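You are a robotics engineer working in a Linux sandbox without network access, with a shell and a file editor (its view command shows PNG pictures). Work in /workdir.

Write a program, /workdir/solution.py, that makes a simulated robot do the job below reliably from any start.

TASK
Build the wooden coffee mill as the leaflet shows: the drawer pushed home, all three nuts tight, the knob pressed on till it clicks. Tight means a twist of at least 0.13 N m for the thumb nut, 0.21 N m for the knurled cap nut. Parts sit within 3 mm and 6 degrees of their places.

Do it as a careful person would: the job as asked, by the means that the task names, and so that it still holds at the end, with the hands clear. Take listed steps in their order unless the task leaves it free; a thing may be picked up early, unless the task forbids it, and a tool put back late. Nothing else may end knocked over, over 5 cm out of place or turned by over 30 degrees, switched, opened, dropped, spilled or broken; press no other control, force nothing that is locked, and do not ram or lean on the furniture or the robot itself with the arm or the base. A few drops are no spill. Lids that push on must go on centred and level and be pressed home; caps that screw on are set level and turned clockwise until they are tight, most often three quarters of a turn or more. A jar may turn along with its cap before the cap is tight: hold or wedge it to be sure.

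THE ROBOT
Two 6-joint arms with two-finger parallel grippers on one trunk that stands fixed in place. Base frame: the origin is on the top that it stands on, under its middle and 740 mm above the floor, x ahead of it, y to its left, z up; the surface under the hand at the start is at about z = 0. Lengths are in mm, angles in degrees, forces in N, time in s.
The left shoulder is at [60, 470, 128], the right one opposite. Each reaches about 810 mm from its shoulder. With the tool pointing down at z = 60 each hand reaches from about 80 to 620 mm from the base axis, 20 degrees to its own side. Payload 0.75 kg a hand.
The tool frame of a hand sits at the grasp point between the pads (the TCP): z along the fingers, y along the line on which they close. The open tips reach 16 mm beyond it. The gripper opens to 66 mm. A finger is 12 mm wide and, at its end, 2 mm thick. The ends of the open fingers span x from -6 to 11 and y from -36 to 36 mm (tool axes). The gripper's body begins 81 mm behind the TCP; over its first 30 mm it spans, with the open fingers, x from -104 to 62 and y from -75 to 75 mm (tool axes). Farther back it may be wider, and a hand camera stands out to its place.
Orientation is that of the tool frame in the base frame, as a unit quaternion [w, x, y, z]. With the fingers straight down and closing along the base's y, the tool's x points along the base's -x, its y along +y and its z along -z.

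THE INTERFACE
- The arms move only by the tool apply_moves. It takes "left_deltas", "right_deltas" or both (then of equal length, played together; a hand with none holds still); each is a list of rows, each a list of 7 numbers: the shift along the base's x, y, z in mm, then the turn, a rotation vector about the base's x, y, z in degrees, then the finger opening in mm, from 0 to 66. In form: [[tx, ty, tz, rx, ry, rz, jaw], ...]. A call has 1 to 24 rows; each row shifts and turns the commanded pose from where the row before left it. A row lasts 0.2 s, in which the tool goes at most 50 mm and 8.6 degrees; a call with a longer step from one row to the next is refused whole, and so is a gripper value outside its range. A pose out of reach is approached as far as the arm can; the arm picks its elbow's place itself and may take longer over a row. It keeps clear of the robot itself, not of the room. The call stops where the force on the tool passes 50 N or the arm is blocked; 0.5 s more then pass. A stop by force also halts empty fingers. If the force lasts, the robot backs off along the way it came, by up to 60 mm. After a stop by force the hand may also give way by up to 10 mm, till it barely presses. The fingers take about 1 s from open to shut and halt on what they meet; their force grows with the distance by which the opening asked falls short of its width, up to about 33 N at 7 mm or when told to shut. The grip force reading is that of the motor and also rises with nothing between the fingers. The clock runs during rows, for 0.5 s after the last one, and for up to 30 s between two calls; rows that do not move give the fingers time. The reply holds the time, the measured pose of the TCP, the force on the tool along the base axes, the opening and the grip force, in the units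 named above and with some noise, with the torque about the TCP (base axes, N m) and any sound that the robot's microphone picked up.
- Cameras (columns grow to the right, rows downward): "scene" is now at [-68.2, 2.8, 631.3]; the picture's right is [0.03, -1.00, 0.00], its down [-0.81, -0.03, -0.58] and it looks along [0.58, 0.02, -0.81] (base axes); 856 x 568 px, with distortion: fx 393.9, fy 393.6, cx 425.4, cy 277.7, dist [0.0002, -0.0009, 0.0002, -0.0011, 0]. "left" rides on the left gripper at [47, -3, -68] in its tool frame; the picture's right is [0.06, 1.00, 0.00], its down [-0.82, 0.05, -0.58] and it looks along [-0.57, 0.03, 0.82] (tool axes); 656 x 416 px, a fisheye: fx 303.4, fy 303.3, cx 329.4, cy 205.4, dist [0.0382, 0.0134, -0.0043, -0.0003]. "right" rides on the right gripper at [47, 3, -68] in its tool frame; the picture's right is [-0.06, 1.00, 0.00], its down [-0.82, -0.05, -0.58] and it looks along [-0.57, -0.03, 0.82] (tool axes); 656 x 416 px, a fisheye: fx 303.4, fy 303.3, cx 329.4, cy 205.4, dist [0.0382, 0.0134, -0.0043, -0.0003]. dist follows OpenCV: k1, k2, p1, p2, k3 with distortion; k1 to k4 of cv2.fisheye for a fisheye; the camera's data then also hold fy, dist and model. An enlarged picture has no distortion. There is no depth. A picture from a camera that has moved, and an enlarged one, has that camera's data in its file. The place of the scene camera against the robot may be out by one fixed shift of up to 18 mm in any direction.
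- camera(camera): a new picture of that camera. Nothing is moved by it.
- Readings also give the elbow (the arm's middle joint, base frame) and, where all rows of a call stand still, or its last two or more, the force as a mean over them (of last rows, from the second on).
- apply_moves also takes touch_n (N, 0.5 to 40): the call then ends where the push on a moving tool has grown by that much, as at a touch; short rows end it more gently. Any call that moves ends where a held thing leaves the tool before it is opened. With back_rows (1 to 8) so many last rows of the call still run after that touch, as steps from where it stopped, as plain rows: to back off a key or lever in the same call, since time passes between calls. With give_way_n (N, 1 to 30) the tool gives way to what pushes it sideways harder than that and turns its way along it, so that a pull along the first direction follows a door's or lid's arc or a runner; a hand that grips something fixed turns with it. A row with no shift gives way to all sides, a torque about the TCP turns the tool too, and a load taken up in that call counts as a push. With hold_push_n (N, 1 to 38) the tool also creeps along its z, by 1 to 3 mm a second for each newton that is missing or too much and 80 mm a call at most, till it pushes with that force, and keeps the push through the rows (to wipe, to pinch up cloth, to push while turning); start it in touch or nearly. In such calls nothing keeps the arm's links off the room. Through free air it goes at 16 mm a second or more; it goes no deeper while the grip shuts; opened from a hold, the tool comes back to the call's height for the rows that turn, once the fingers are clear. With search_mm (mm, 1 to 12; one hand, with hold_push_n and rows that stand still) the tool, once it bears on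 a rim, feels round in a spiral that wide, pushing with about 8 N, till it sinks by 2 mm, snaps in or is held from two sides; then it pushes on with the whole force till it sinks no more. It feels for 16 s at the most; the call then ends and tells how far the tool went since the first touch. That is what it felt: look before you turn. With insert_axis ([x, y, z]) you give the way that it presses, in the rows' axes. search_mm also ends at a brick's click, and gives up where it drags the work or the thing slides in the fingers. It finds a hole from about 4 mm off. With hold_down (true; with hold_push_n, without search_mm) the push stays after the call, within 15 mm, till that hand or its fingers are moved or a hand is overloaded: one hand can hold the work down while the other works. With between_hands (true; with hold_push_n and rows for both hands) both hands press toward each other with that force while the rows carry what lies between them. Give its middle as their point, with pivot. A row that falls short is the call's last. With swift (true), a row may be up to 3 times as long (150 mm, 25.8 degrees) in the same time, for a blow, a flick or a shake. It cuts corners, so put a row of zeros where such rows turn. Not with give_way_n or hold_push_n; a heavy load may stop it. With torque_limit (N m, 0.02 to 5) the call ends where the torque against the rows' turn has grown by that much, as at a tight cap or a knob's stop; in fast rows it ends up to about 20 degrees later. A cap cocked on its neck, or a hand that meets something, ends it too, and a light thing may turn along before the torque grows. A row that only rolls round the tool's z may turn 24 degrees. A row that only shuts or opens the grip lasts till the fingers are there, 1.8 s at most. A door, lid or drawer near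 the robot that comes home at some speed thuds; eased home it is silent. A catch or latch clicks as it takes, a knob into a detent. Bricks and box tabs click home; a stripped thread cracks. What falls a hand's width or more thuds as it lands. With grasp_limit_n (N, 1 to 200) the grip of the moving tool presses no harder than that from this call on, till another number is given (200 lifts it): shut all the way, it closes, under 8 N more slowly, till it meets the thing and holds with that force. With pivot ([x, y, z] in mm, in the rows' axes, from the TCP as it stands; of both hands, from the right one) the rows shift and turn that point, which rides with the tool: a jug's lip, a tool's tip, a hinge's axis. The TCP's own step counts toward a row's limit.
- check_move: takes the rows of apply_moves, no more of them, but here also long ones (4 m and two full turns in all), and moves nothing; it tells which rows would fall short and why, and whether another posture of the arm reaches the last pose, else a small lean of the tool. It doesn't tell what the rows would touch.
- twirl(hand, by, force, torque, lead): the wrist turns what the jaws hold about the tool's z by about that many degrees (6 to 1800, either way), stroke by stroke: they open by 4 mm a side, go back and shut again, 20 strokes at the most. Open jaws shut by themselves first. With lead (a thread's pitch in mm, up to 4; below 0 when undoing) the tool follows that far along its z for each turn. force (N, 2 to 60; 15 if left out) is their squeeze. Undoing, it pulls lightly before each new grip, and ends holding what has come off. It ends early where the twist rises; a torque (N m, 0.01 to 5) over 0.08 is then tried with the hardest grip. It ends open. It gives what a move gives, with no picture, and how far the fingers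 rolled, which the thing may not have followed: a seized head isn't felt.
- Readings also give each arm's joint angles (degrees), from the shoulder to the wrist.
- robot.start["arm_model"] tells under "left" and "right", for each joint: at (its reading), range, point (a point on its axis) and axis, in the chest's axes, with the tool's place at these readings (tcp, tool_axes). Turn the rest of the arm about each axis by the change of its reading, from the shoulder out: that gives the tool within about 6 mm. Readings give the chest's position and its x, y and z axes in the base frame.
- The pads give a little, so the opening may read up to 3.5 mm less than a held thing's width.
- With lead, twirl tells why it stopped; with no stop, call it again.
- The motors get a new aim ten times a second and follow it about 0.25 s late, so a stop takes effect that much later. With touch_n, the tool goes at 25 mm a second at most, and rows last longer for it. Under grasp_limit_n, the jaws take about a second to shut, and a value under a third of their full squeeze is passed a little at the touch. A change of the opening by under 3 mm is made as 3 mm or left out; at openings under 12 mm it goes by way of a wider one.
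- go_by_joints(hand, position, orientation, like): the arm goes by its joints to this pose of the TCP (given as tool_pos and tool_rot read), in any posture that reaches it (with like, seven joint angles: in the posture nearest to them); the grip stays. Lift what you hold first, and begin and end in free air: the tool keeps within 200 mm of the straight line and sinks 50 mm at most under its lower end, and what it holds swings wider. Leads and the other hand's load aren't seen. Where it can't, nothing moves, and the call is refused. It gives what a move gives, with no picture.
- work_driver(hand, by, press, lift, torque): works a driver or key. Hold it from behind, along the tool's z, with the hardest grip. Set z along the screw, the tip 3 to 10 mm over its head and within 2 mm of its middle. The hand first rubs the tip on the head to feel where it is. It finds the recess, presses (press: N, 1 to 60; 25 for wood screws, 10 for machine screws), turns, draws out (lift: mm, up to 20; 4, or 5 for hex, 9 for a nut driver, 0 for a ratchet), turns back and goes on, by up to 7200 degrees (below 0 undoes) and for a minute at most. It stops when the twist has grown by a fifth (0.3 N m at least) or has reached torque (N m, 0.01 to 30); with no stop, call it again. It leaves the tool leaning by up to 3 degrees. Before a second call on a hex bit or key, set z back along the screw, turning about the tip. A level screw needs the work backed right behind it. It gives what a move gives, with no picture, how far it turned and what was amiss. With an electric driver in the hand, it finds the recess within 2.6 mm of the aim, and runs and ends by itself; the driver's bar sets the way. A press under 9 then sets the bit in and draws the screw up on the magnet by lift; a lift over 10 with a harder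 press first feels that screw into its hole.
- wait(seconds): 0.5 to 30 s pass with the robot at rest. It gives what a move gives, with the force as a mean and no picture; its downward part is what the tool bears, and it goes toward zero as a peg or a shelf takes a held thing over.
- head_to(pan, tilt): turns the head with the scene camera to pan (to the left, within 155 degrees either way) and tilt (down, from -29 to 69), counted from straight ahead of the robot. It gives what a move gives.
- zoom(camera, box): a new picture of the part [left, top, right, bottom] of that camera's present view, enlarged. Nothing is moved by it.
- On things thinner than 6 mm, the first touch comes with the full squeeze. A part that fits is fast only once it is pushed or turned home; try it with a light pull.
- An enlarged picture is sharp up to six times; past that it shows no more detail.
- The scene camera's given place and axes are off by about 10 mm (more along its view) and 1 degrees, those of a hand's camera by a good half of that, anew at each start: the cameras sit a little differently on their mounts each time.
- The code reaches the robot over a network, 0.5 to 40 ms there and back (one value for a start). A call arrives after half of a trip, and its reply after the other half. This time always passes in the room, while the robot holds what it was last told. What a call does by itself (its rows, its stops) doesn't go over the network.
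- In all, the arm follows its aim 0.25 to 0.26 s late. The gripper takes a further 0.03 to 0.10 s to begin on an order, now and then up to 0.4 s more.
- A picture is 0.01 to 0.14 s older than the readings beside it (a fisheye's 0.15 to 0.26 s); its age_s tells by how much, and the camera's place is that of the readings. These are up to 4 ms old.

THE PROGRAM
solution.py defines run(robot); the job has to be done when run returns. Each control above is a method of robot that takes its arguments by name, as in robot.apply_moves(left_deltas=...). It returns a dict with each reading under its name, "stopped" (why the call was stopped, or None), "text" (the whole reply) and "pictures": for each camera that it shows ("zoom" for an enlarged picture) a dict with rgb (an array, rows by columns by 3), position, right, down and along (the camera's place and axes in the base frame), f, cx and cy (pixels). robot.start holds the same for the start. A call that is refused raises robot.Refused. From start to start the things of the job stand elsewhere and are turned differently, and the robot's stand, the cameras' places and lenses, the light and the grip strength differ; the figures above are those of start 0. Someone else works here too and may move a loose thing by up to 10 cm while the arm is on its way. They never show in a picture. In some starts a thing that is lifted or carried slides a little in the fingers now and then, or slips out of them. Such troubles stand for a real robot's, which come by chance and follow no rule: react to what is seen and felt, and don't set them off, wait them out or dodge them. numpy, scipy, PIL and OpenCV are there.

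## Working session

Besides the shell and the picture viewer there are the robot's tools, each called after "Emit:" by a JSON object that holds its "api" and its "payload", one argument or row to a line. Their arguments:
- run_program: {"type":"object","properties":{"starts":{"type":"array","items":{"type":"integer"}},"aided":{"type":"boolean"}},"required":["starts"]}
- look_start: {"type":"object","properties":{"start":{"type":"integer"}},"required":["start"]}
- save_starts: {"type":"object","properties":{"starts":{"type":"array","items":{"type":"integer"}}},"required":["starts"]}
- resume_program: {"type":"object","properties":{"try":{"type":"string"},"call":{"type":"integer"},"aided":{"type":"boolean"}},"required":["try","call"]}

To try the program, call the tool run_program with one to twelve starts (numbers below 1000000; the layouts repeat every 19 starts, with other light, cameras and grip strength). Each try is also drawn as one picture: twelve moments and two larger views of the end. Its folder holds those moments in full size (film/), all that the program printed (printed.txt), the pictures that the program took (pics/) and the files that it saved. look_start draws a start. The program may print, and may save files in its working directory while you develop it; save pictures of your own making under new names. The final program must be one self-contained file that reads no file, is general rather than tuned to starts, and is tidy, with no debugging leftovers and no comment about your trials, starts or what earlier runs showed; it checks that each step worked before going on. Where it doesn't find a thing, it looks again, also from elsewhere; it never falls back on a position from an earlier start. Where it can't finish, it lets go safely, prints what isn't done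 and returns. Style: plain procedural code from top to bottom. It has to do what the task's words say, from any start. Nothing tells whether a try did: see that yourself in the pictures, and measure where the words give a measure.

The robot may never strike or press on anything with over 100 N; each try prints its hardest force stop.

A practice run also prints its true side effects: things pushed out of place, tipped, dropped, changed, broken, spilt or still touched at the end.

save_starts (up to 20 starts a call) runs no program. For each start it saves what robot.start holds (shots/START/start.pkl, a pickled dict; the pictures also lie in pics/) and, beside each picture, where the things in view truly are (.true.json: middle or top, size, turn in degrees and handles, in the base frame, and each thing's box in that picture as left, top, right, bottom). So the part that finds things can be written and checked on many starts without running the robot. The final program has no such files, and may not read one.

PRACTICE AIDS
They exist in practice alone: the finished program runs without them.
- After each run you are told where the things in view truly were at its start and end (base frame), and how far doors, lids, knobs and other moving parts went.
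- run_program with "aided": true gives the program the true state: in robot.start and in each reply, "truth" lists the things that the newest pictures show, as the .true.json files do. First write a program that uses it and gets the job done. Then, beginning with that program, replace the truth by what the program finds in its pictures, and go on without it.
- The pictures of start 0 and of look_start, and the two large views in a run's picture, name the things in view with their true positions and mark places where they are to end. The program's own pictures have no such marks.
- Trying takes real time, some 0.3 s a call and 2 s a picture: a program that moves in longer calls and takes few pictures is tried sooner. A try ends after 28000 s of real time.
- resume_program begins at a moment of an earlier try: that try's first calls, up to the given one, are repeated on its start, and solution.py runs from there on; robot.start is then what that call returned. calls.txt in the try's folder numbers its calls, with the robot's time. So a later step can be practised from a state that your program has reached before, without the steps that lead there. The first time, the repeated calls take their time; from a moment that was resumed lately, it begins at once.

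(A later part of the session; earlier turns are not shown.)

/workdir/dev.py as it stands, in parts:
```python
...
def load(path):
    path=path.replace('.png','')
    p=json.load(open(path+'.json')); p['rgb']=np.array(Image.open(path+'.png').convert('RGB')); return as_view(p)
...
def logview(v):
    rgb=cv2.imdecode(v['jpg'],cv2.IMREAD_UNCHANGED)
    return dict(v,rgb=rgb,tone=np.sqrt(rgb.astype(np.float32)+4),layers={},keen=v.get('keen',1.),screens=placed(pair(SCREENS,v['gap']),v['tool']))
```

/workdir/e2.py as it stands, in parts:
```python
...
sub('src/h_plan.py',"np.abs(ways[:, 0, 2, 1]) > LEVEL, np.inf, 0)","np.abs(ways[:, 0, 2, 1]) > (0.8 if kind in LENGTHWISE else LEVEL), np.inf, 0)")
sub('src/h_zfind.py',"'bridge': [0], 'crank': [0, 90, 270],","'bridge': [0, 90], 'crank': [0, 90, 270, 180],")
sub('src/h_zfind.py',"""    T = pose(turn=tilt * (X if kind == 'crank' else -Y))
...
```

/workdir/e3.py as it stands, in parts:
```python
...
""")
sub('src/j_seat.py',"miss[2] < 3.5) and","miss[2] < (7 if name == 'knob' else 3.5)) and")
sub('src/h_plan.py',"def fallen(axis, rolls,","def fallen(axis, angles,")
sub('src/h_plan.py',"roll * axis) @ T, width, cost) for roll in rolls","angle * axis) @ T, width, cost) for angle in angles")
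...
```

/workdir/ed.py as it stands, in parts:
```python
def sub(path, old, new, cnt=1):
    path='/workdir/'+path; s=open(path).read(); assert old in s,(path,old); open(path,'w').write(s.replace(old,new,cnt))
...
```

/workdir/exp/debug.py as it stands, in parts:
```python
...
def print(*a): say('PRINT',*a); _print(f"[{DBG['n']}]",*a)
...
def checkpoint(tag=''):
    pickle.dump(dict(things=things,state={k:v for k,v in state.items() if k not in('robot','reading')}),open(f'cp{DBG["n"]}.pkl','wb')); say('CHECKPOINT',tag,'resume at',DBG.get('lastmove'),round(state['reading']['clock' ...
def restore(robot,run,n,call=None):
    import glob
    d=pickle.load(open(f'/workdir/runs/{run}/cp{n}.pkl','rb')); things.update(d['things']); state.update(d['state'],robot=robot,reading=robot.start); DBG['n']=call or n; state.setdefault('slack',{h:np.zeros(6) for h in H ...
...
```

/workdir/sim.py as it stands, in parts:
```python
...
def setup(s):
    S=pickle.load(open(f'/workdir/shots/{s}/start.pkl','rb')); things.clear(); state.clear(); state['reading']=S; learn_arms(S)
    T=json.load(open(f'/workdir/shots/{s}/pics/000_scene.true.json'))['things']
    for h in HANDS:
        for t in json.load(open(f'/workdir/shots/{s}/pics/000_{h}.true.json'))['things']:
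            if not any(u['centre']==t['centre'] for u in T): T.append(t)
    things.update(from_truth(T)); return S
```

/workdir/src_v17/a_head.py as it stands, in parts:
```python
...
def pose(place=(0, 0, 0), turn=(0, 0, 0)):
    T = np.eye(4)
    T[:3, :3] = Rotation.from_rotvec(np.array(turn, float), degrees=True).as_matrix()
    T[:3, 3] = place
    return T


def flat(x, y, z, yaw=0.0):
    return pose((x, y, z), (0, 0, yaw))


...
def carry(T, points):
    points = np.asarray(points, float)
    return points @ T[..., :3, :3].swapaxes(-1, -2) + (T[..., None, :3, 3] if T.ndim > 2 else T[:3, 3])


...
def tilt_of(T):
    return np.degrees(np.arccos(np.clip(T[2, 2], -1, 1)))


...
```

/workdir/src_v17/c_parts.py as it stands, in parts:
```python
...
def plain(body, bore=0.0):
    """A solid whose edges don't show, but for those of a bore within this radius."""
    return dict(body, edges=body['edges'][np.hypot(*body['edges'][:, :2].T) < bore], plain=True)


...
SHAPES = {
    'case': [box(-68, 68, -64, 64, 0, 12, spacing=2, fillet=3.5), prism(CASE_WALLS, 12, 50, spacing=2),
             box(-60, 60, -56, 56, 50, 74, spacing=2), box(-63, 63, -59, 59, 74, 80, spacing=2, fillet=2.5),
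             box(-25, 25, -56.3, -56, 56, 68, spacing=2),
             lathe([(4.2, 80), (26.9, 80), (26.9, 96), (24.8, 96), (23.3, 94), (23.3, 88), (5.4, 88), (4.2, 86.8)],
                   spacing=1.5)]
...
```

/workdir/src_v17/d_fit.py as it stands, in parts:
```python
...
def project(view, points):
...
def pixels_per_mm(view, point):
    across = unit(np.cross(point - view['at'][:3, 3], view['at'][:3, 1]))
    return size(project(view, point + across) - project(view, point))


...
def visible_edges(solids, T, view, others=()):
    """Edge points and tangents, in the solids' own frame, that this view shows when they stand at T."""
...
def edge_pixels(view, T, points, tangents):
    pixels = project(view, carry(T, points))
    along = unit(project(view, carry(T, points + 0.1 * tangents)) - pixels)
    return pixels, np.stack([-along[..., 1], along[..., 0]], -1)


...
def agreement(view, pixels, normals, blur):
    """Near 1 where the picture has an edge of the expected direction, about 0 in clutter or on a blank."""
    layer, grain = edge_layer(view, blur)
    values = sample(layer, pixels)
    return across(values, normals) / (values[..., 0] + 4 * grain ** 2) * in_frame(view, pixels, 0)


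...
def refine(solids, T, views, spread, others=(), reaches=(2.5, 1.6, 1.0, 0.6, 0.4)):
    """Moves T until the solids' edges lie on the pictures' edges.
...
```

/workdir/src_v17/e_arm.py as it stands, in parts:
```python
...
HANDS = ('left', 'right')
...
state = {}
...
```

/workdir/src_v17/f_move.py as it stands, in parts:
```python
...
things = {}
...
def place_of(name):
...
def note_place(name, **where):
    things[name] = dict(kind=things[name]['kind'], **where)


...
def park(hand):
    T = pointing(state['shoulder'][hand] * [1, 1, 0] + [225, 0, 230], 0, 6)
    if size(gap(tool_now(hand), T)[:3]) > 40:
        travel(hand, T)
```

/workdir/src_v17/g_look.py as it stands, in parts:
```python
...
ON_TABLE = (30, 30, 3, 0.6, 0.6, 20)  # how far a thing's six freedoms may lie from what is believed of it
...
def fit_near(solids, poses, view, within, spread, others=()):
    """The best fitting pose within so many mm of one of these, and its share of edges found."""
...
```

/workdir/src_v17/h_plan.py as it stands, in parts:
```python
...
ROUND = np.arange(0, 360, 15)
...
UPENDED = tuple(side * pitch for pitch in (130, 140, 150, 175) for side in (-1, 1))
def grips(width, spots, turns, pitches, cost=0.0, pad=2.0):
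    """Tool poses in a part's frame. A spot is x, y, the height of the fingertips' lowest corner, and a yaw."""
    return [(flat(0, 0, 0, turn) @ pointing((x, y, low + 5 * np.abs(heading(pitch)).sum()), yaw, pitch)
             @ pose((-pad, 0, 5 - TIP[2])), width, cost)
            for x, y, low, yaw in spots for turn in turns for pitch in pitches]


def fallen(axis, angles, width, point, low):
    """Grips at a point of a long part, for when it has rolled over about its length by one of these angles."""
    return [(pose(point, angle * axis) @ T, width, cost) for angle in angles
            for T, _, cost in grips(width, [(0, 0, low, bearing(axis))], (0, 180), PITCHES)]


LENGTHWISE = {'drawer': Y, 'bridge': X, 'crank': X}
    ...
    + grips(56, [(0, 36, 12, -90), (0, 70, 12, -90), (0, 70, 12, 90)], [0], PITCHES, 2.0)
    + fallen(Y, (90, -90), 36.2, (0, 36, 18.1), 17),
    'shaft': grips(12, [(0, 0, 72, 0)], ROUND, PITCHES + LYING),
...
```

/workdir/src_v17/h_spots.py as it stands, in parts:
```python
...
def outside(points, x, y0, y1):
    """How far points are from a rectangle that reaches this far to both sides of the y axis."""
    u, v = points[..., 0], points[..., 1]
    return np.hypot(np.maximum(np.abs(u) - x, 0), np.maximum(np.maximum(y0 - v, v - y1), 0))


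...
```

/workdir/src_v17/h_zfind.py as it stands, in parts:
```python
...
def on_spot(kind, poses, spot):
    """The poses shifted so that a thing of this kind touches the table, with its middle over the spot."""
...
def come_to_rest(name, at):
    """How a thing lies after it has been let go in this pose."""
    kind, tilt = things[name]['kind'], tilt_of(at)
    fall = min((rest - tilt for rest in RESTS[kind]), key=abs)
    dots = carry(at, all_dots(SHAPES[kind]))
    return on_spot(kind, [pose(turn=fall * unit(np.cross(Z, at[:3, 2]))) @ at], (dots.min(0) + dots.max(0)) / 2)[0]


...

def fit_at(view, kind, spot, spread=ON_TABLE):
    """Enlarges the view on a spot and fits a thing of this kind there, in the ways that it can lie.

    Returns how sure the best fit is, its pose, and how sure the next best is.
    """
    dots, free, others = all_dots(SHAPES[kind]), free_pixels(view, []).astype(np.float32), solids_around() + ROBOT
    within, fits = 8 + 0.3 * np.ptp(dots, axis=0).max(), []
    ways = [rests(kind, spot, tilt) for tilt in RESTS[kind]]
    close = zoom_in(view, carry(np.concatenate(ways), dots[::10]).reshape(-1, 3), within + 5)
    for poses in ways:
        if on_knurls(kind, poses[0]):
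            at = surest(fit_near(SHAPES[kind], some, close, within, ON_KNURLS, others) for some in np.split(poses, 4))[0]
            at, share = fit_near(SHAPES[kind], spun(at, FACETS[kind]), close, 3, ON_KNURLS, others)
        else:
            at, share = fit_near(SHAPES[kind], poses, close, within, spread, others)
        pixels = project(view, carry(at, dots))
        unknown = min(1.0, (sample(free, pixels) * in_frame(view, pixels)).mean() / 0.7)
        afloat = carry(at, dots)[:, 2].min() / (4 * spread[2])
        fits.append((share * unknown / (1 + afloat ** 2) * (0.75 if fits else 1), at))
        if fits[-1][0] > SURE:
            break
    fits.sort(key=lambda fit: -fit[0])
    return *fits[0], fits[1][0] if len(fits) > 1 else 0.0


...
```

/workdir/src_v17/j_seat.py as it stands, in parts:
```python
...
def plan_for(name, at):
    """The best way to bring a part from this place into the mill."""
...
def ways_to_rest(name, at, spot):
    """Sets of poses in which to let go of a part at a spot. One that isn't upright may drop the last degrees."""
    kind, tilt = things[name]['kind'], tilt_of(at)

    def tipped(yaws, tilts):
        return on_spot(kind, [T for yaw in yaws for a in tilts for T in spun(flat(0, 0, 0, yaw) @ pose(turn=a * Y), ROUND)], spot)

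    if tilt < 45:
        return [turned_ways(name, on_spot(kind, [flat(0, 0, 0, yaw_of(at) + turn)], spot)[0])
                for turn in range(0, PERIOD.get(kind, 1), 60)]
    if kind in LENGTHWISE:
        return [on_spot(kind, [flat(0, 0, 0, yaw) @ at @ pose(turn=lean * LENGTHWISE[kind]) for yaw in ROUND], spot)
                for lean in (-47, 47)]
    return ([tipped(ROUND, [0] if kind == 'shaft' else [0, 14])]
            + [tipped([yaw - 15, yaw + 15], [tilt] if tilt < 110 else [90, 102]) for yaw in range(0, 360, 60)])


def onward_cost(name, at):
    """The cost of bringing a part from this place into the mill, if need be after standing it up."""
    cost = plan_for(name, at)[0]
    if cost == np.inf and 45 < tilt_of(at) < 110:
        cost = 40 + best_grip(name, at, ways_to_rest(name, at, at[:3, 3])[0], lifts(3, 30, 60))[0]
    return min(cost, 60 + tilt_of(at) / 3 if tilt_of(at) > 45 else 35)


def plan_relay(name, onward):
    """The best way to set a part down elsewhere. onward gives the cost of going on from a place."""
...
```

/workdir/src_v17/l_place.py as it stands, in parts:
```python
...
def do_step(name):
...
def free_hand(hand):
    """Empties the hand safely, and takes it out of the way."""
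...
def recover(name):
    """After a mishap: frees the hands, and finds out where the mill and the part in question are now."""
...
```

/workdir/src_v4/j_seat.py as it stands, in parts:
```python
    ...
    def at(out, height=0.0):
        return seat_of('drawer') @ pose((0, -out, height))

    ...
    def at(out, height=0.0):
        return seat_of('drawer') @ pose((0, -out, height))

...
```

View /workdir/m.png

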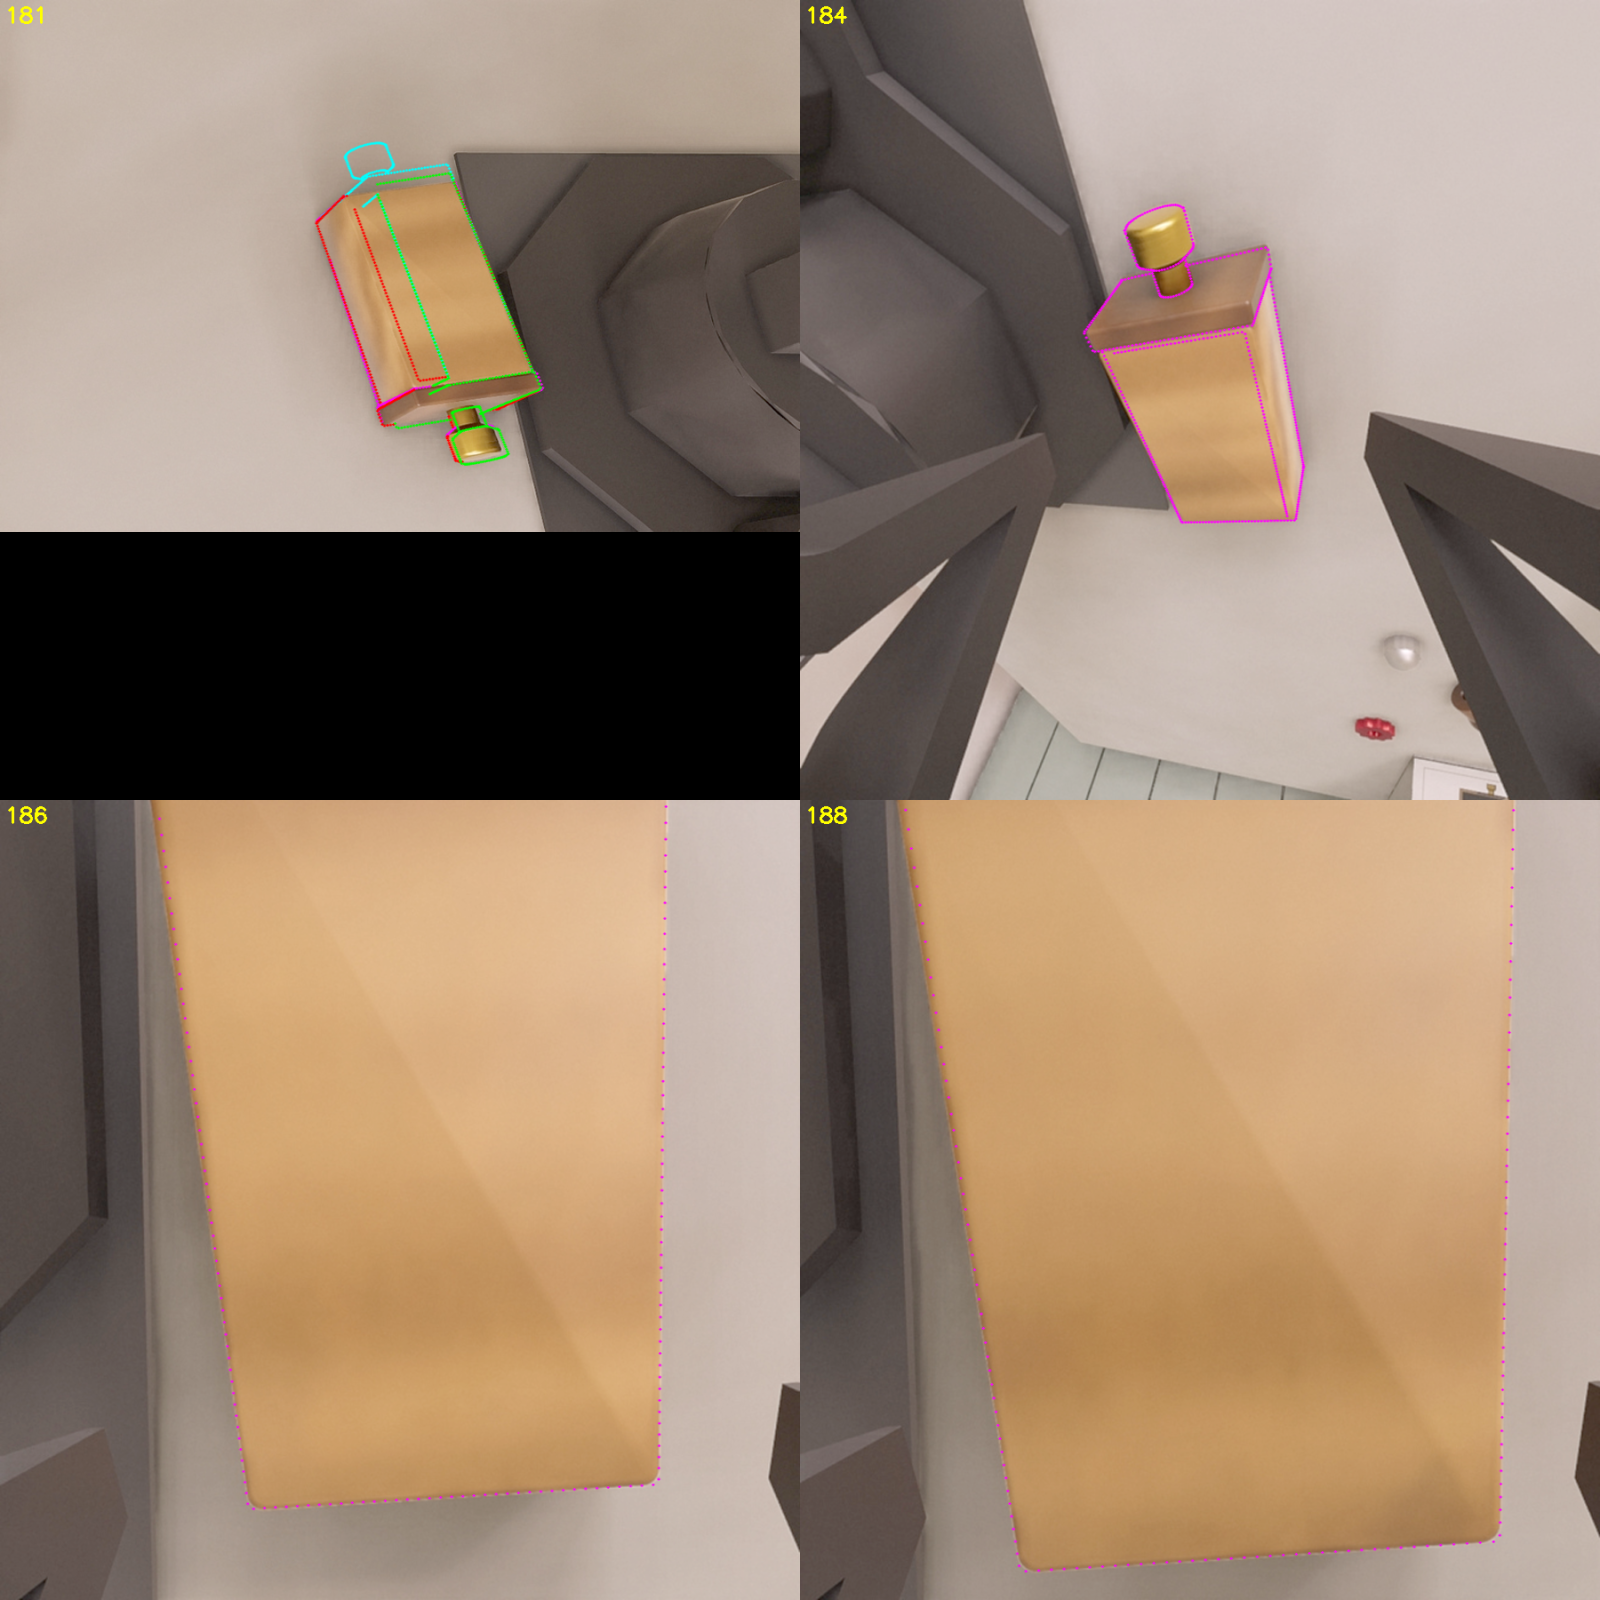

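```bash
cd /workdir && sed -n 60,100p dev.py; sed -n 18,100p exp/debug.py | cut -c1-260; cat sim.py | cut -c1-260; grep -n "SURE\|ENOUGH =\|FAIR =" src/d_fit.py src/g_look.py | head
```

```text
        J,m,w,wd=[np.concatenate(x) for x in zip(*data)]
        pr=np.r_[np.full(n,1/sig**2),np.tile([.01,.01,.01,.05,.05,.05],len(obs))]; x=np.zeros(len(H))
        for _ in range(4):
            t=w/(1+((m-J@x)/wd)**2)**2/(2*wd)**2; H=(J.T*t)@J+np.diag(pr)
            x=np.linalg.solve(H,(J.T*t)@m+pr*np.r_[[p0[k]-par[k] for k in free],np.zeros(6*len(obs))])
        for i,k in enumerate(free): par[k]+=x[i]
        for o in range(len(obs)): obs[o][1]=nudge(obs[o][1],x[n+6*o:n+6*o+6])
    sd=np.sqrt(np.diag(np.linalg.inv(H)))
    print(' '.join(f'{k}={par[k]:.2f}({sd[i]:.2f})' for i,k in enumerate(free)))
    return par
def rundir(run):
    r,_,s=str(run).partition('_'); return glob.glob(f'/workdir/runs/{int(r):03d}_start{s or "*"}')[0]
def logof(run): return pickle.load(open(rundir(run)+'/log.pkl','rb'))
def zooms(run): return sorted(glob.glob(f'/workdir/runs/{run:03d}_*/pics/*_zoom.png'),key=lambda s:int(s.split('/')[-1].split('_')[0]))
def logview(v):
    rgb=cv2.imdecode(v['jpg'],cv2.IMREAD_UNCHANGED)
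    return dict(v,rgb=rgb,tone=np.sqrt(rgb.astype(np.float32)+4),layers={},keen=v.get('keen',1.),screens=placed(pair(SCREENS,v['gap']),v['tool']))
    return r
def robot_keys(): return {'clock','chest position','chest axes','head pan, tilt',''}|{f'{h}_{k}' for h in HANDS for k in('tool_pos','tool_rot','ft_force','ft_torque','finger_gap','grip_force','joint angles','elbow','mean force')}|{f"{h} joints allow a turn abo
def keep(v,hand):
    if 'n' in v: return v
    v['n']=DBG['n']; v['hand']=hand; hand=hand if hand in HANDS else 'left'
    DBG['views'].append(dict({k:v[k] for k in('at','f','centre','fisheye','n','hand')},jpg=cv2.imencode('.jpg',v['rgb'],[1,97,cv2.IMWRITE_JPEG_SAMPLING_FACTOR,cv2.IMWRITE_JPEG_SAMPLING_FACTOR_444])[1],q=angles_now(hand),tool=tool_now(hand),gap=reading(hand,'fi
    return v
_hand_view=hand_view
def hand_view(hand,*a,**k): return keep(_hand_view(hand,*a,**k),hand)
_zoom_in=zoom_in
def zoom_in(w,*a,**k): return keep(_zoom_in(w,*a,**k),w['camera'])
_fit_among=fit_among
def fit_among(solids,T,view,*a,**k):
    r=_fit_among(solids,T,view,*a,**k); kind=next((n for n,s in SHAPES.items() if s[0] is solids[0]),'mix')
    for v in DBG['views'][-3:]:
        if view.get('n')==v['n']: v['fits'].append((kind,r[0],r[1],T[0]))
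    return r
_fit_near=fit_near
def fit_near(solids,T,view,*a,**k):
    t=time.time(); r=_fit_near(solids,T,view,*a,**k); T=T[0]; kind=next((n for n,s in SHAPES.items() if s is solids),'mix')
    say('fit',kind,'share %.2f'%r[1],'moved',gap(T,r[0]),'%.1fs'%(time.time()-t))
    for v in DBG['views'][-3:]:
        if view.get('n')==v['n']: v['fits'].append((kind,r[0],r[1],T))
    return r
def dump():
    pickle.dump(dict(views=DBG['views'],calls=DBG['calls'],times=DBG.get('times'),things=things,state={k:v for k,v in state.items() if k not in('robot','reading','lens','scene')}),open('log.pkl','wb'))
    print('real time',round(time.time()-DBG['t0']),{c:(sum(t[1]==c for t in DBG['times']),round(sum(t[2] for t in DBG['times'] if t[1]==c))) for c in {t[1] for t in DBG.get('times',[])}},'began',time.strftime('%X',time.gmtime(DBG['t0'])))
TRUE={'mill case':'case','burr shaft':'shaft','ring burr':'ring','mill hopper':'hopper','bearing bridge':'bridge','nylon collar':'collar','notched wheel':'wheel','mill crank':'crank','mill drawer':'drawer','thumb nut':'thumb nut','knurled cap nut':'cap nut','c
def from_truth(truth):
    z0=next(t['foot_top_z'][0] for t in truth if t['name']=='mill case'); out={}
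    for t in truth:
        kind=TRUE[t['name']]; name=kind
        if kind=='thumb nut': name='thumb nut 2' if 'thumb nut 1' in out else 'thumb nut 1'
        d=all_dots(SHAPES[kind]); mid=(d.min(0)+d.max(0))/2
        T=flat(*(np.array(t['centre'])-[0,0,z0]),t['yaw'])
        if kind in('thumb nut','cap nut'): T=T@flat(0,0,0,12)
        if kind=='wheel': T=T@flat(0,0,0,-4)
        if kind=='knob': T=T@pose(turn=(0,-82,0))
        if kind=='block' and t['tilt']==90: T=T@pose(turn=(90,0,0))
        out[name]=dict(kind=kind,at=T@pose(-mid))
    return out
def begin(robot):
    state.update(robot=robot,reading=robot.start); learn_arms(robot.start)
    things.update(from_truth(robot.start['truth']))
    for hand in HANDS: calibrate_mount(hand,robot.start['pictures'][hand]); say(hand,'mount',state['mount'][hand][:3,3])
    for hand in HANDS: relax(hand)
def checkpoint(tag=''):
    pickle.dump(dict(things=things,state={k:v for k,v in state.items() if k not in('robot','reading')}),open(f'cp{DBG["n"]}.pkl','wb')); say('CHECKPOINT',tag,'resume at',DBG.get('lastmove'),round(state['reading']['clock'],1))
def restore(robot,run,n,call=None):
    import glob
    d=pickle.load(open(f'/workdir/runs/{run}/cp{n}.pkl','rb')); things.update(d['things']); state.update(d['state'],robot=robot,reading=robot.start); DBG['n']=call or n; state.setdefault('slack',{h:np.zeros(6) for h in HANDS})
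_play=play
def play(hand,rows,**k):
    a=tool_now(hand); r=_play(hand,rows,**k)
    if DBG.get('verbose',True): say('  move',hand,len(rows),'cmd',np.sum(rows,0)[:3],'got',gap(a,tool_now(hand))[:3],'at',tool_now(hand)[:3,3],'F',np.array(reading(hand,'ft_force')),'gap',reading(hand,'finger_gap'),k or '')
    return r
_roll=roll
def roll(hand,angle,*a,**k):
    v=DBG.get('verbose',True); DBG['verbose']=False; r=_roll(hand,angle,*a,**k); DBG['verbose']=v
    say('  roll',round(angle),'q',angles_now(hand),'at',tool_now(hand)[:3,3],'F',reading(hand,'ft_force'),'T',reading(hand,'ft_torque'),reading(hand,'finger_gap'),reading(hand,'grip_force')); return r
def truth_find(name):
    T=from_truth(list(DBG['truth'].values())) if 'nut' not in name or 'cap' in name else None
    r=ask('camera',camera='scene'); T=from_truth(r['truth']+([] if any(t['name']=='mill case' for t in r['truth']) else [DBG['truth']['mill case']]))
    c=[t['at'] for t in T.values() if t['kind']==things[name]['kind']]
    if c: note_place(name,at=min(c,key=lambda at:size(at[:3,3]-place_of(name)[:3,3]))); say('truth_find',name,place_of(name)[:3,3])
def again(f,*a):
    for k in range(3):
        try: return f(*a)
        except Failed as e:
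            say('FAILED',e)
            if 'is not where' not in str(e) or 'case' in str(e): raise
            for h in HANDS: park(h)
            truth_find(str(e)[4:].split(' is not')[0])
_fit_at=fit_at
def fit_at(view,kind,spot,*a):
    r=_fit_at(view,kind,spot,*a); say('FIT_AT',view['camera'],kind,spot[:2],'%.2f'%r[0],r[1][:3,3],round(tilt_of(r[1]))); return r
exec(open('/workdir/dev.py').read())
import copy
_d=open('/workdir/exp/debug.py').read()
exec(_d[_d.index('TRUE='):_d.index('def begin')])
def setup(s):
    S=pickle.load(open(f'/workdir/shots/{s}/start.pkl','rb')); things.clear(); state.clear(); state['reading']=S; learn_arms(S)
    T=json.load(open(f'/workdir/shots/{s}/pics/000_scene.true.json'))['things']
    for h in HANDS:
        for t in json.load(open(f'/workdir/shots/{s}/pics/000_{h}.true.json'))['things']:
            if not any(u['centre']==t['centre'] for u in T): T.append(t)
    things.update(from_truth(T)); return S
src/g_look.py:3:FAIR, ENOUGH, SURE, USUAL = 0.155, 0.2, 0.29, 0.38  # shares of a thing's edges found in a picture
```

```bash
cd /workdir && cat src/d_fit.py; grep -n "def prism" -A32 src/b_shapes.py; grep -n "def fit_near" -B30 -A22 src/g_look.py
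```

```text
# ---------------------------------------------------------------- pictures, and fitting solids to their edges

def as_view(picture):
    """A picture with its camera. 'at' is the camera's pose: x to the right, y down, z along the view.

    'keen' is how well the camera shows edges, against a good one.
    """
    at = pose(picture['position'])
    at[:3, :3] = Rotation.from_matrix(np.array([picture[k] for k in ('right', 'down', 'along')]).T).as_matrix()
    rgb = np.asarray(picture['rgb'])
    return dict(at=at, rgb=rgb, tone=np.sqrt(rgb.astype(np.float32) + 4), f=picture['f'],
                centre=np.array([picture['cx'], picture['cy']]), layers={}, screens=[], keen=1.0,
                fisheye=picture['dist'] if picture.get('model') == 'fisheye' else None)


def project(view, points):
    p = carry(inv(view['at']), points)
    if view['fisheye'] is None:
        return p[..., :2] / np.maximum(p[..., 2:], 1e-3) * view['f'] + view['centre']
    r = np.hypot(p[..., :1], p[..., 1:2]) + 1e-9
    a = np.minimum(np.arctan2(r, p[..., 2:]), 1.5)
    return p[..., :2] / r * a * np.polyval(list(view['fisheye'])[::-1] + [1], a * a) * view['f'] + view['centre']


def rays_through(view, pixels):
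    """The directions in which these pixels look."""
    p = (np.asarray(pixels, float) - view['centre']) / view['f']
    if view['fisheye'] is not None:
        a = r = np.linalg.norm(p, axis=-1, keepdims=True) + 1e-9
        for _ in range(5):
            a = r / np.polyval(list(view['fisheye'])[::-1] + [1], a * a)
        p = p / r * np.tan(np.minimum(a, 1.5))
    return unit(np.concatenate([p, np.ones_like(p[..., :1])], -1)) @ view['at'][:3, :3].T


def in_frame(view, pixels, margin=3):
    height, width = view['rgb'].shape[:2]
    inside = (pixels > margin).all(-1) & (pixels < np.array([width, height]) - 1 - margin).all(-1)
    if view['fisheye'] is not None:
        inside &= np.linalg.norm(pixels - view['centre'], axis=-1) < 335
    return inside


def pixels_per_mm(view, point):
    across = unit(np.cross(point - view['at'][:3, 3], view['at'][:3, 1]))
    return size(project(view, point + across) - project(view, point))


def sample(image, pixels):
    """The image's values at these places."""
    places = pixels.reshape(-1, 2).astype(np.float32)
    padded = np.zeros((len(places) // 1024 + 1, 1024, 2), np.float32)
    padded.reshape(-1, 2)[:len(places)] = places
    values = cv2.remap(image, padded, None, cv2.INTER_LINEAR, borderMode=cv2.BORDER_REPLICATE)
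    return values.reshape(padded.size // 2, -1)[:len(places)].reshape(pixels.shape[:-1] + image.shape[2:])


def edge_layer(view, blur):
    """Per pixel, at this blur: the edge's strength and its doubled direction, and the strength of mere grain."""
    blur = 2 ** (round(2 * np.log2(max(blur, 1.0))) / 2)
    if blur not in view['layers']:
        soft = cv2.GaussianBlur(view['tone'], (0, 0), blur)
        gx, gy = (cv2.Sobel(soft, cv2.CV_32F, dx, 1 - dx, ksize=1) * (blur * 1.25) for dx in (1, 0))
        xx, yy, xy = (gx * gx).mean(2), (gy * gy).mean(2), (gx * gy).mean(2)
        grain = max(0.12, 3.0 * float(np.sqrt(np.percentile((xx + yy)[::3, ::3], 35))))
        view['layers'][blur] = np.dstack([xx + yy, xx - yy, 2 * xy]), grain
    return view['layers'][blur]


def visible_edges(solids, T, view, others=()):
    """Edge points and tangents, in the solids' own frame, that this view shows when they stand at T."""
    eye = view['at'][:3, 3]
    corners, points, tangents, shows = edge_points(solids, carry(inv(T), eye))
    keep = np.flatnonzero(shows & in_frame(view, project(view, carry(T, points))))
    keep = keep[~hidden(placed(solids, T) + list(others) + view['screens'], carry(T, corners[keep]), eye)]
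    return points[keep], tangents[keep]


def edge_pixels(view, T, points, tangents):
    pixels = project(view, carry(T, points))
    along = unit(project(view, carry(T, points + 0.1 * tangents)) - pixels)
    return pixels, np.stack([-along[..., 1], along[..., 0]], -1)


def across(values, normals):
    """From edge_layer's values: the squared strength across the normals less that along the edge."""
    nx, ny = normals[..., 0], normals[..., 1]
    return values[..., 1] * (nx * nx - ny * ny) + values[..., 2] * 2 * nx * ny


def agreement(view, pixels, normals, blur):
    """Near 1 where the picture has an edge of the expected direction, about 0 in clutter or on a blank."""
    layer, grain = edge_layer(view, blur)
    values = sample(layer, pixels)
    return across(values, normals) / (values[..., 0] + 4 * grain ** 2) * in_frame(view, pixels, 0)


def nearest_edges(view, pixels, normals, reach):
    """How far along each normal the likeliest edge lies, and how much it counts."""
    layer, grain = edge_layer(view, reach / 6)
    steps = np.linspace(-1, 1, 25) * max(reach, 3.0)
    values = sample(layer, pixels[:, None] + steps[:, None] * normals[:, None])
    strength = np.sqrt(np.maximum(across(values, normals[:, None]), 0))
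    before, middle, after = strength[:, :-2], strength[:, 1:-1], strength[:, 2:]
    clear = middle ** 2 / (values[:, 1:-1, 0] + grain ** 2)
    merit = ((middle >= before) & (middle > after)) * clear * middle ** 0.3 * np.exp(-2 * (steps[1:-1] / steps[-1]) ** 2)
    pick = np.arange(len(pixels)), merit.argmax(1)
    between = (after[pick] - before[pick]) / (2 * (2 * middle[pick] - before[pick] - after[pick]) + 1e-9)
    weight = (merit[pick] > 0) * clear[pick] ** 2 * middle[pick] / (middle[pick] + 3 * grain)
    return steps[1:-1][pick[1]] + np.clip(between, -1, 1) * (steps[1] - steps[0]), weight


def refine(solids, T, views, spread, others=(), reaches=(2.5, 1.6, 1.0, 0.6, 0.4)):
    """Moves T until the solids' edges lie on the pictures' edges.

    spread says how far each of the six freedoms may lie from T; reaches are the search widths in mm.
    Returns the pose and the share of edge points that found an edge; it is low if those all run one way.
    """
    guess, stiff = T, np.diag(1 / np.array(spread, float) ** 2)
    for reach in reaches:
        edges = [visible_edges(solids, T, view, others) for view in views]
        for _ in range(3):
            found = []
            for view, (points, tangents) in zip(views, edges):
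                if len(points):
                    scale = pixels_per_mm(view, carry(T, points.mean(0)))
                    pixels, normals = edge_pixels(view, T, points, tangents)
                    miss, weight = nearest_edges(view, pixels, normals, reach * scale)
                    moved = [project(view, carry(nudge(T, 0.01 * step), points)) - pixels for step in np.eye(6)]
                    found.append(((np.array(moved) * normals).sum(2).T / 0.01, miss, weight,
                                  np.full(len(miss), max(reach * scale, 3.0) / 3), normals))
            if not found:
                return T, 0.0
            rows, misses, weights, widths, normals = map(np.concatenate, zip(*found))
            step = np.zeros(6)
            for _ in range(4):
                trust = weights / (1 + ((misses - rows @ step) / widths) ** 2) ** 2
                weighted = rows.T * trust / (2 * widths) ** 2
                step = np.linalg.solve(weighted @ rows + stiff, weighted @ misses + stiff @ gap(T, guess))
            T = nudge(T, step)
    share = np.sqrt(abs(np.linalg.det(normals.T * trust @ normals)) / max(np.linalg.det(normals.T @ normals), 100))
    return T, share / views[0]['keen']

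61:def prism(outline, z0, z1, at=np.eye(4), holes=(), fillet=0.0, bevel=0.0, spacing=1.0):
62-    """An upright solid on a counter-clockwise outline; a bevel cuts its upper and lower edges."""
63-    outline, holes, edges = np.array(outline, float), [np.array(hole, float)[::-1] for hole in holes], []
64-    for shape in [outline] + holes:
65-        normals = np.pad(side_normals(shape), ((0, 0), (0, 1)))
66-        before = np.roll(normals, 1, 0)
67-        bend = (normals * before).sum(1, keepdims=True)
68-        full = np.pad(shape, ((0, 0), (0, 1)))
69-        cut = full - bevel * (normals + before) / (1 + bend)
70-        for i, normal in enumerate(normals):
71-            j = (i + 1) % len(shape)
72-            for z, up in ((z0, -Z), (z1, Z)):
73-                slope = unit(normal + up) if bevel else normal
74-                edges.append(straight_edge(cut[i] + z * Z, cut[j] + z * Z, slope, up, fillet, spacing))
75-                if bevel:
76-                    level = z * Z - bevel * up
77-                    edges.append(straight_edge(full[i] + level, full[j] + level, normal, slope, 0, spacing))
78-            edges.append(straight_edge(full[i] + (z0 + bevel) * Z, full[i] + (z1 - bevel) * Z, before[i], normal,
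79-                                       fillet if bend[i] < 0.3 else SMOOTH, spacing))
80-    return solid(edges, at, spacing, section=section(outline, holes), bevel=bevel,
81-                 low=np.r_[outline.min(0), z0], high=np.r_[outline.max(0), z1])
82-
83-
84-def rectangle(x0, x1, y0, y1):
85-    return [(x0, y0), (x1, y0), (x1, y1), (x0, y1)]
86-
87-
88-def box(x0, x1, y0, y1, z0, z1, **options):
89-    return prism(rectangle(x0, x1, y0, y1), z0, z1, **options)
90-
91-
92-def placed(solids, T):
93-    return [dict(body, at=T @ body['at']) for body in solids]
32-    """The poses, shifted across the view by up to so many mm, at which the edges agree best with the picture.
33-
34-    They keep their height if they are to stay level, or else their distance from the camera.
35-    """
36-    points, tangents = visible_edges(solids, T, view, others)
37-    if len(points) < 20:
38-        return []
39-    centre = carry(T, points.mean(0))
40-    scale = pixels_per_mm(view, centre)
41-    blur = max(within / 25, size(points.std(0)) / 35, 0.3, 1 / scale)
42-    pixels, normals = edge_pixels(view, T, *(a[::len(points) // 200 + 1] for a in (points, tangents)))
43-    steps = np.arange(-within, within + 0.01, 1.5 * blur) * scale
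44-    grid = np.stack(np.meshgrid(steps, steps), -1)
45-    score = agreement(view, pixels + grid[:, :, None], normals, blur * scale).mean(-1)
46-    peaks = np.argwhere(score == ndimage.maximum_filter(score, 5))
47-    peaks = peaks[np.argsort(-score[tuple(peaks.T)])][:3]
48-    rays = rays_through(view, project(view, centre) + grid[tuple(peaks.T)])
49-    sight = centre - view['at'][:3, 3]
50-    rays *= sight[2] / rays[:, 2:] if level and rays[:, 2].max() < -0.4 else size(sight)
51-    return [(score[tuple(peak)], pose(ray - sight) @ T, blur) for peak, ray in zip(peaks, rays)]
52-
53-
54-def spun(T, yaws):
55-    return [T @ flat(0, 0, 0, yaw) for yaw in yaws]
56-
57-
58-def surest(fits):
59-    return max(fits, key=lambda fit: fit[1])
60-
61-
62:def fit_near(solids, poses, view, within, spread, others=()):
63-    """The best fitting pose within so many mm of one of these, and its share of edges found."""
64-    level = spread[0] > 3 * spread[2]
65-    starts = [start for T in poses for start in shifts_that_fit(solids, T, view, within, others, level)]
66-    starts.sort(key=lambda start: -start[0])
67-    starts = [(start, wide * blur) for score, start, blur in starts[:4] if score > 0.7 * starts[0][0] for wide in (3, 1.3)]
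68-    fits = []
69-    for start, reach in starts + [(poses[0], 1.2)]:
70-        fine = max(0.3, 2.5 / pixels_per_mm(view, start[:3, 3]))
71-        fits.append(refine(solids, start, [view], spread, others, np.geomspace(max(reach, fine), fine, 5)))
72-    return surest(fits)
73-
74-
75-def fit_among(solids, poses, view, blur, spread, others=()):
76-    """The best fitting pose near one of these, which lie about twice the blur apart, and its share of edges found."""
77-    scale, scores = pixels_per_mm(view, poses[0][:3, 3]), []
78-    for T in poses:
79-        points, tangents = visible_edges(solids, T, view, others)
80-        scores.append(agreement(view, *edge_pixels(view, T, points, tangents), blur * scale).sum() / (len(points) + 60)
81-                      if len(points) else 0)
82-    fine = max(0.3, 2.5 / scale)
83-    reaches = np.geomspace(max(2 * blur, fine), fine, 5)
84-    return surest(refine(solids, poses[i], [view], spread, others, reaches) for i in np.argsort(scores)[-4:])
```

```bash
cd /workdir && cat > an53.py <<'E'
exec(open('dev.py').read())
body=SHAPES['drawer'][0]; e=body['edges']
inner=(np.abs(e[:,0])<26)&(np.abs(e[:,1]-47)<45.5)
H=[dict(body,edges=e[inner])]+[plain(b) for b in SHAPES['drawer'][1:]]
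FL=pose((0,0,38),(0,180,0))
import os
for d in sorted(glob.glob('runs/04[017]_*')):
    if not os.path.exists(d+'/log.pkl'): continue
    L=pickle.load(open(d+'/log.pkl','rb')); k=0
    for v in L['views']:
        f=[f for f in v['fits'] if f[0]=='drawer' and f[2]>0.25 and tilt_of(f[1])<8 and f[1][2,3]<4]
        if not f: continue
        if k>=2 and not ('85' in d and 180<v['n']<212): continue
        k+=1
        view=logview(v); at=max(f,key=lambda f:f[2])[1]
        up=fit_near(SHAPES['drawer'],[at],view,3,ON_TABLE)
        dn=fit_near(SHAPES['drawer'],[on_spot('drawer',[at@FL],carry(at,(0,32,0)))[0]],view,5,ON_TABLE)
        p,t=visible_edges(H,up[0],view)
        sc=pixels_per_mm(view,at[:3,3])
        ag=agreement(view,*edge_pixels(view,up[0],p,t),0.5*sc).mean() if len(p) else -1
        print(d[5:],v['n'],v['hand'],'up %.2f dn %.2f hollow %.2f n %d ag %.2f'%(up[1],dn[1],refine(H,up[0],[view],[.3]*6,(),(1.0,))[1],len(p),ag),flush=True)
E
timeout 550 python3 an53.py
```

```text
040_start14 49 scene up 0.50 dn 0.38 hollow 0.78 n 93 ag 0.94
040_start14 130 right up 0.34 dn 0.26 hollow 0.00 n 33 ag 0.61
040_start39 48 scene up 0.53 dn 0.42 hollow 0.73 n 92 ag 0.93
040_start39 129 right up 0.27 dn 0.26 hollow 0.00 n 33 ag 0.91
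040_start53 49 scene up 0.63 dn 0.49 hollow 0.72 n 105 ag 0.85
040_start53 161 right up 0.30 dn 0.13 hollow 0.00 n 33 ag 0.95
040_start62 49 scene up 0.55 dn 0.40 hollow 0.71 n 93 ag 0.93
040_start62 136 right up 0.32 dn 0.27 hollow 0.18 n 35 ag 0.89
040_start63 47 scene up 0.35 dn 0.29 hollow 0.67 n 92 ag 0.94
040_start63 134 right up 0.31 dn 0.28 hollow 0.10 n 35 ag 0.57
040_start66 49 scene up 0.38 dn 0.31 hollow 0.63 n 93 ag 0.90
040_start66 144 right up 0.55 dn 0.39 hollow 0.00 n 0 ag -1.00
040_start67 48 scene up 0.45 dn 0.29 hollow 0.63 n 92 ag 0.90
040_start67 103 right up 0.45 dn 0.31 hollow 0.00 n 33 ag 0.63
040_start68 48 scene up 0.38 dn 0.36 hollow 0.71 n 97 ag 0.89
040_start68 136 right up 0.41 dn 0.22 hollow 0.15 n 35 ag 0.91
040_start69 47 scene up 0.59 dn 0.46 hollow 0.78 n 92 ag 0.94
040_start69 107 right up 0.37 dn 0.31 hollow 0.00 n 33 ag 0.97
040_start70 47 scene up 0.57 dn 0.33 hollow 0.76 n 92 ag 0.93
040_start70 177 right up 0.30 dn 0.22 hollow 0.00 n 33 ag 0.96
040_start71 48 scene up 0.37 dn 0.30 hollow 0.70 n 93 ag 0.90
040_start71 135 right up 0.36 dn 0.31 hollow 0.00 n 33 ag 0.79
040_start72 48 scene up 0.49 dn 0.37 hollow 0.00 n 33 ag 0.96
040_start72 229 right up 0.41 dn 0.14 hollow 0.00 n 33 ag 0.96
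041_start63 47 scene up 0.36 dn 0.31 hollow 0.66 n 92 ag 0.93
041_start63 133 right up 0.31 dn 0.28 hollow 0.12 n 35 ag 0.57
041_start66 49 scene up 0.37 dn 0.30 hollow 0.61 n 93 ag 0.90
041_start66 154 scene up 0.38 dn 0.31 hollow 0.60 n 93 ag 0.89
041_start70 47 scene up 0.56 dn 0.32 hollow 0.76 n 92 ag 0.94
041_start70 197 right up 0.31 dn 0.22 hollow 0.00 n 33 ag 0.96
041_start71 48 scene up 0.37 dn 0.30 hollow 0.71 n 93 ag 0.91
041_start71 135 right up 0.37 dn 0.30 hollow 0.00 n 33 ag 0.81
041_start73 49 scene up 0.58 dn 0.44 hollow 0.74 n 92 ag 0.95
041_start73 156 right up 0.43 dn 0.37 hollow 0.00 n 33 ag 0.87
041_start74 48 scene up 0.56 dn 0.42 hollow 0.78 n 93 ag 0.93
041_start74 113 right up 0.35 dn 0.21 hollow 0.00 n 33 ag 0.97
041_start75 65 scene up 0.50 dn 0.40 hollow 0.77 n 93 ag 0.92
041_start75 195 right up 0.41 dn 0.20 hollow 0.00 n 33 ag 0.98
041_start76 47 scene up 0.52 dn 0.30 hollow 0.05 n 58 ag 0.92
041_start76 107 right up 0.45 dn 0.35 hollow 0.00 n 35 ag 0.62
041_start77 47 scene up 0.52 dn 0.42 hollow 0.74 n 92 ag 0.92
041_start77 131 right up 0.39 dn 0.30 hollow 0.00 n 33 ag 0.82
041_start78 49 scene up 0.52 dn 0.44 hollow 0.75 n 93 ag 0.92
041_start78 121 right up 0.37 dn 0.33 hollow 0.00 n 33 ag 0.97
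041_start79 48 scene up 0.44 dn 0.34 hollow 0.68 n 93 ag 0.89
041_start79 173 right up 0.40 dn 0.31 hollow 0.00 n 33 ag 0.94
041_start80 46 scene up 0.59 dn 0.42 hollow 0.67 n 96 ag 0.88
041_start80 119 right up 0.40 dn 0.19 hollow 0.00 n 33 ag 0.96
047_start81 48 scene up 0.46 dn 0.34 hollow 0.66 n 93 ag 0.93
047_start81 134 right up 0.39 dn 0.28 hollow 0.00 n 33 ag 0.76
047_start82 47 scene up 0.44 dn 0.27 hollow 0.76 n 93 ag 0.94
047_start82 122 right up 0.34 dn 0.28 hollow 0.00 n 33 ag 0.95
047_start83 48 scene up 0.50 dn 0.37 hollow 0.76 n 93 ag 0.92
047_start83 92 right up 0.38 dn 0.30 hollow 0.00 n 33 ag 0.96
047_start84 59 scene up 0.57 dn 0.46 hollow 0.75 n 93 ag 0.96
047_start84 207 left up 0.48 dn 0.26 hollow 0.00 n 0 ag -1.00
047_start85 46 scene up 0.46 dn 0.38 hollow 0.71 n 93 ag 0.92
047_start85 139 right up 0.51 dn 0.39 hollow 0.00 n 0 ag -1.00
047_start85 181 scene up 0.31 dn 0.39 hollow 0.00 n 92 ag -0.01
047_start85 184 right up 0.31 dn 0.43 hollow 0.00 n 92 ag 0.04
047_start85 186 right up 0.48 dn 0.48 hollow 0.00 n 0 ag -1.00
047_start85 188 right up 0.53 dn 0.53 hollow 0.00 n 0 ag -1.00
047_start85 209 right up 0.32 dn 0.41 hollow 0.00 n 35 ag 0.18
047_start85 211 right up 0.31 dn 0.41 hollow 0.00 n 33 ag 0.76
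047_start86 48 scene up 0.45 dn 0.32 hollow 0.67 n 92 ag 0.91
047_start86 90 right up 0.43 dn 0.32 hollow 0.00 n 33 ag 0.81
047_start87 48 scene up 0.40 dn 0.41 hollow 0.70 n 100 ag 0.86
047_start87 156 right up 0.54 dn 0.30 hollow 0.25 n 35 ag 0.92
047_start88 47 scene up 0.50 dn 0.39 hollow 0.71 n 92 ag 0.91
047_start88 111 right up 0.38 dn 0.30 hollow 0.00 n 35 ag 0.89
047_start90 48 scene up 0.45 dn 0.34 hollow 0.76 n 93 ag 0.92
047_start90 161 right up 0.44 dn 0.30 hollow 0.00 n 33 ag 0.73
047_start92 47 scene up 0.54 dn 0.39 hollow 0.72 n 92 ag 0.95
047_start92 126 right up 0.36 dn 0.31 hollow 0.00 n 33 ag 0.92
047_start94 47 scene up 0.51 dn 0.38 hollow 0.73 n 94 ag 0.90
047_start94 225 right up 0.38 dn 0.18 hollow 0.00 n 33 ag 0.97
047_start96 48 scene up 0.52 dn 0.41 hollow 0.76 n 92 ag 0.94
047_start96 133 right up 0.39 dn 0.30 hollow 0.00 n 33 ag 0.77
```

```bash
cd /workdir && cat > fix19.py <<'E'
from ed import *
sub('src/h_zfind.py','''def fit_at(view, kind''','''def shows_hollow(at, view):
    """Whether the drawer's inner edges are in the picture; bottom up, it has much the same outline."""
    points, tangents = visible_edges(SHAPES['drawer'], at, view)
    inner = outside(points, 26, 1.5, 92.5) == 0
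    found = agreement(view, *edge_pixels(view, at, points, tangents), 0.5 * pixels_per_mm(view, at[:3, 3]))
    return found[inner].sum() >= 0.35 * inner.sum()


def fit_at(view, kind''')
sub('src/h_zfind.py','''        pixels = project(view, carry(at, dots))
        unknown = min(''','''        if kind == 'drawer' and not shows_hollow(at, close):
            share /= 2
        pixels = project(view, carry(at, dots))
        unknown = min(''')
sub('src/h_plan.py','''    + fallen(Y, (90, -90), 36.2''','''    + grips(56, [(0, 24, 13, 90), (0, 24, 13, -90)], [0], (-50, -40, 40, 50) + UPENDED, 2.0)
    + fallen(Y, (90, -90), 36.2''')
sub('src/j_seat.py','''    if kind in LENGTHWISE:
        return [on_spot(kind, [flat(0, 0, 0, yaw) @ at''','''    if kind == 'drawer' and abs(at[2, 0]) < 0.7:  # if bottom up, it is turned over by way of its far end
        return [on_spot(kind, [flat(0, 0, 0, yaw) @ pose(turn=turn * X) for yaw in yaws], spot)
                for turn in ([0] if tilt < 135 else [-90, 180]) for yaws in np.split(ROUND, 6 if turn == -90 else 1)]
    if kind in LENGTHWISE:
        return [on_spot(kind, [flat(0, 0, 0, yaw) @ at''')
E
python3 fix19.py && cat > exp/res.py <<'E'
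def _run(robot):
    restore(robot,'047_start85',172,172)
    for k in range(4):
        try:
            recover('drawer'); do_step('drawer'); break
        except Failed as e: print('FAILED',e); checkpoint('failed')
    for hand in HANDS: free_hand(hand); park(hand)
E
./build.sh exp/debug.py exp/full.py exp/res.py && python3 chk.py; sed -n 170,175p runs/047_start85/calls.txt | cut -c1-150
```

```text
2797 solution.py
unused ['finger_solids', 'finger_screen', 'Image', 'begin', 'again']
170 369.8 s apply_moves
171 370.6 s go_by_joints
172 371.3 s go_by_joints
173 371.4 s camera
174 371.7 s zoom
175 375.1 s apply_moves
```

```bash
cd /workdir && cat > an54.py <<'E'
exec(open('sim.py').read())
def say(*a): pass
def load_cp(run,n,lay):
    setup(1007+lay); r=state['reading']; d=pickle.load(open(f'runs/{run}/cp{n}.pkl','rb')); things.clear(); things.update(d['things']); state.update(d['state'],reading=r)
if __name__=='__main__':
  for spot,yaw,tilt in (((73,-318),-82,180),((300,-250),30,180),((330,-50),200,180),((300,-250),120,90)):
    load_cp('047_start85',172,9)
    note_place('drawer',at=on_spot('drawer',[flat(0,0,0,yaw)@pose(turn=tilt*Y)],np.array([*spot,0.]))[0])
    for k in range(4):
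        t=time.time(); c=plan_for('drawer',place_of('drawer'))[0]
        if c<=8: print('  in',c); break
        d,*p=plan_relay('drawer',lambda at: onward_cost('drawer',at))
        print(spot,yaw,'direct',c,'relay',round(d,1),p and (p[0],p[-1][:3,3],round(tilt_of(p[-1])),round(tilt_of(p[1]))),round(time.time()-t),'s',flush=True)
        if d+2>=c: break
        note_place('drawer',at=come_to_rest('drawer',p[-1]))
E
timeout 570 python3 an54.py
```

```text
(73, -318) -82 direct inf relay 130.3 ('right', array([  59.07, -239.06,   40.2 ]), 180, 40) 1 s
(73, -318) -82 direct inf relay 16.3 ('right', array([  49.42, -204.8 ,   94.  ]), 90, 30) 3 s
(73, -318) -82 direct 8.059008351549418 relay 7.1 ('right', array([   8.93, -242.24,    0.  ]), 0, 142) 1 s
(300, -250) 30 direct inf relay 16.0 ('right', array([ 294.9, -345. ,   94. ]), 90, 40) 3 s
(300, -250) 30 direct 8.04945634522494 relay 7.0 ('right', array([ 268.05, -345.  ,    0.  ]), 0, 142) 0 s
(330, -50) 200 direct inf relay 25.9 ('right', array([  10.58, -204.8 ,   94.  ]), 90, 5) 2 s
(330, -50) 200 direct 8.05784362105689 relay 7.1 ('right', array([   8.93, -242.24,    0.  ]), 0, 142) 0 s
(300, -250) 120 direct inf relay 5.1 ('right', array([ 341.8 , -376.53,   19.78]), 43, 90) 1 s
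  in 2.0071462518056986
```

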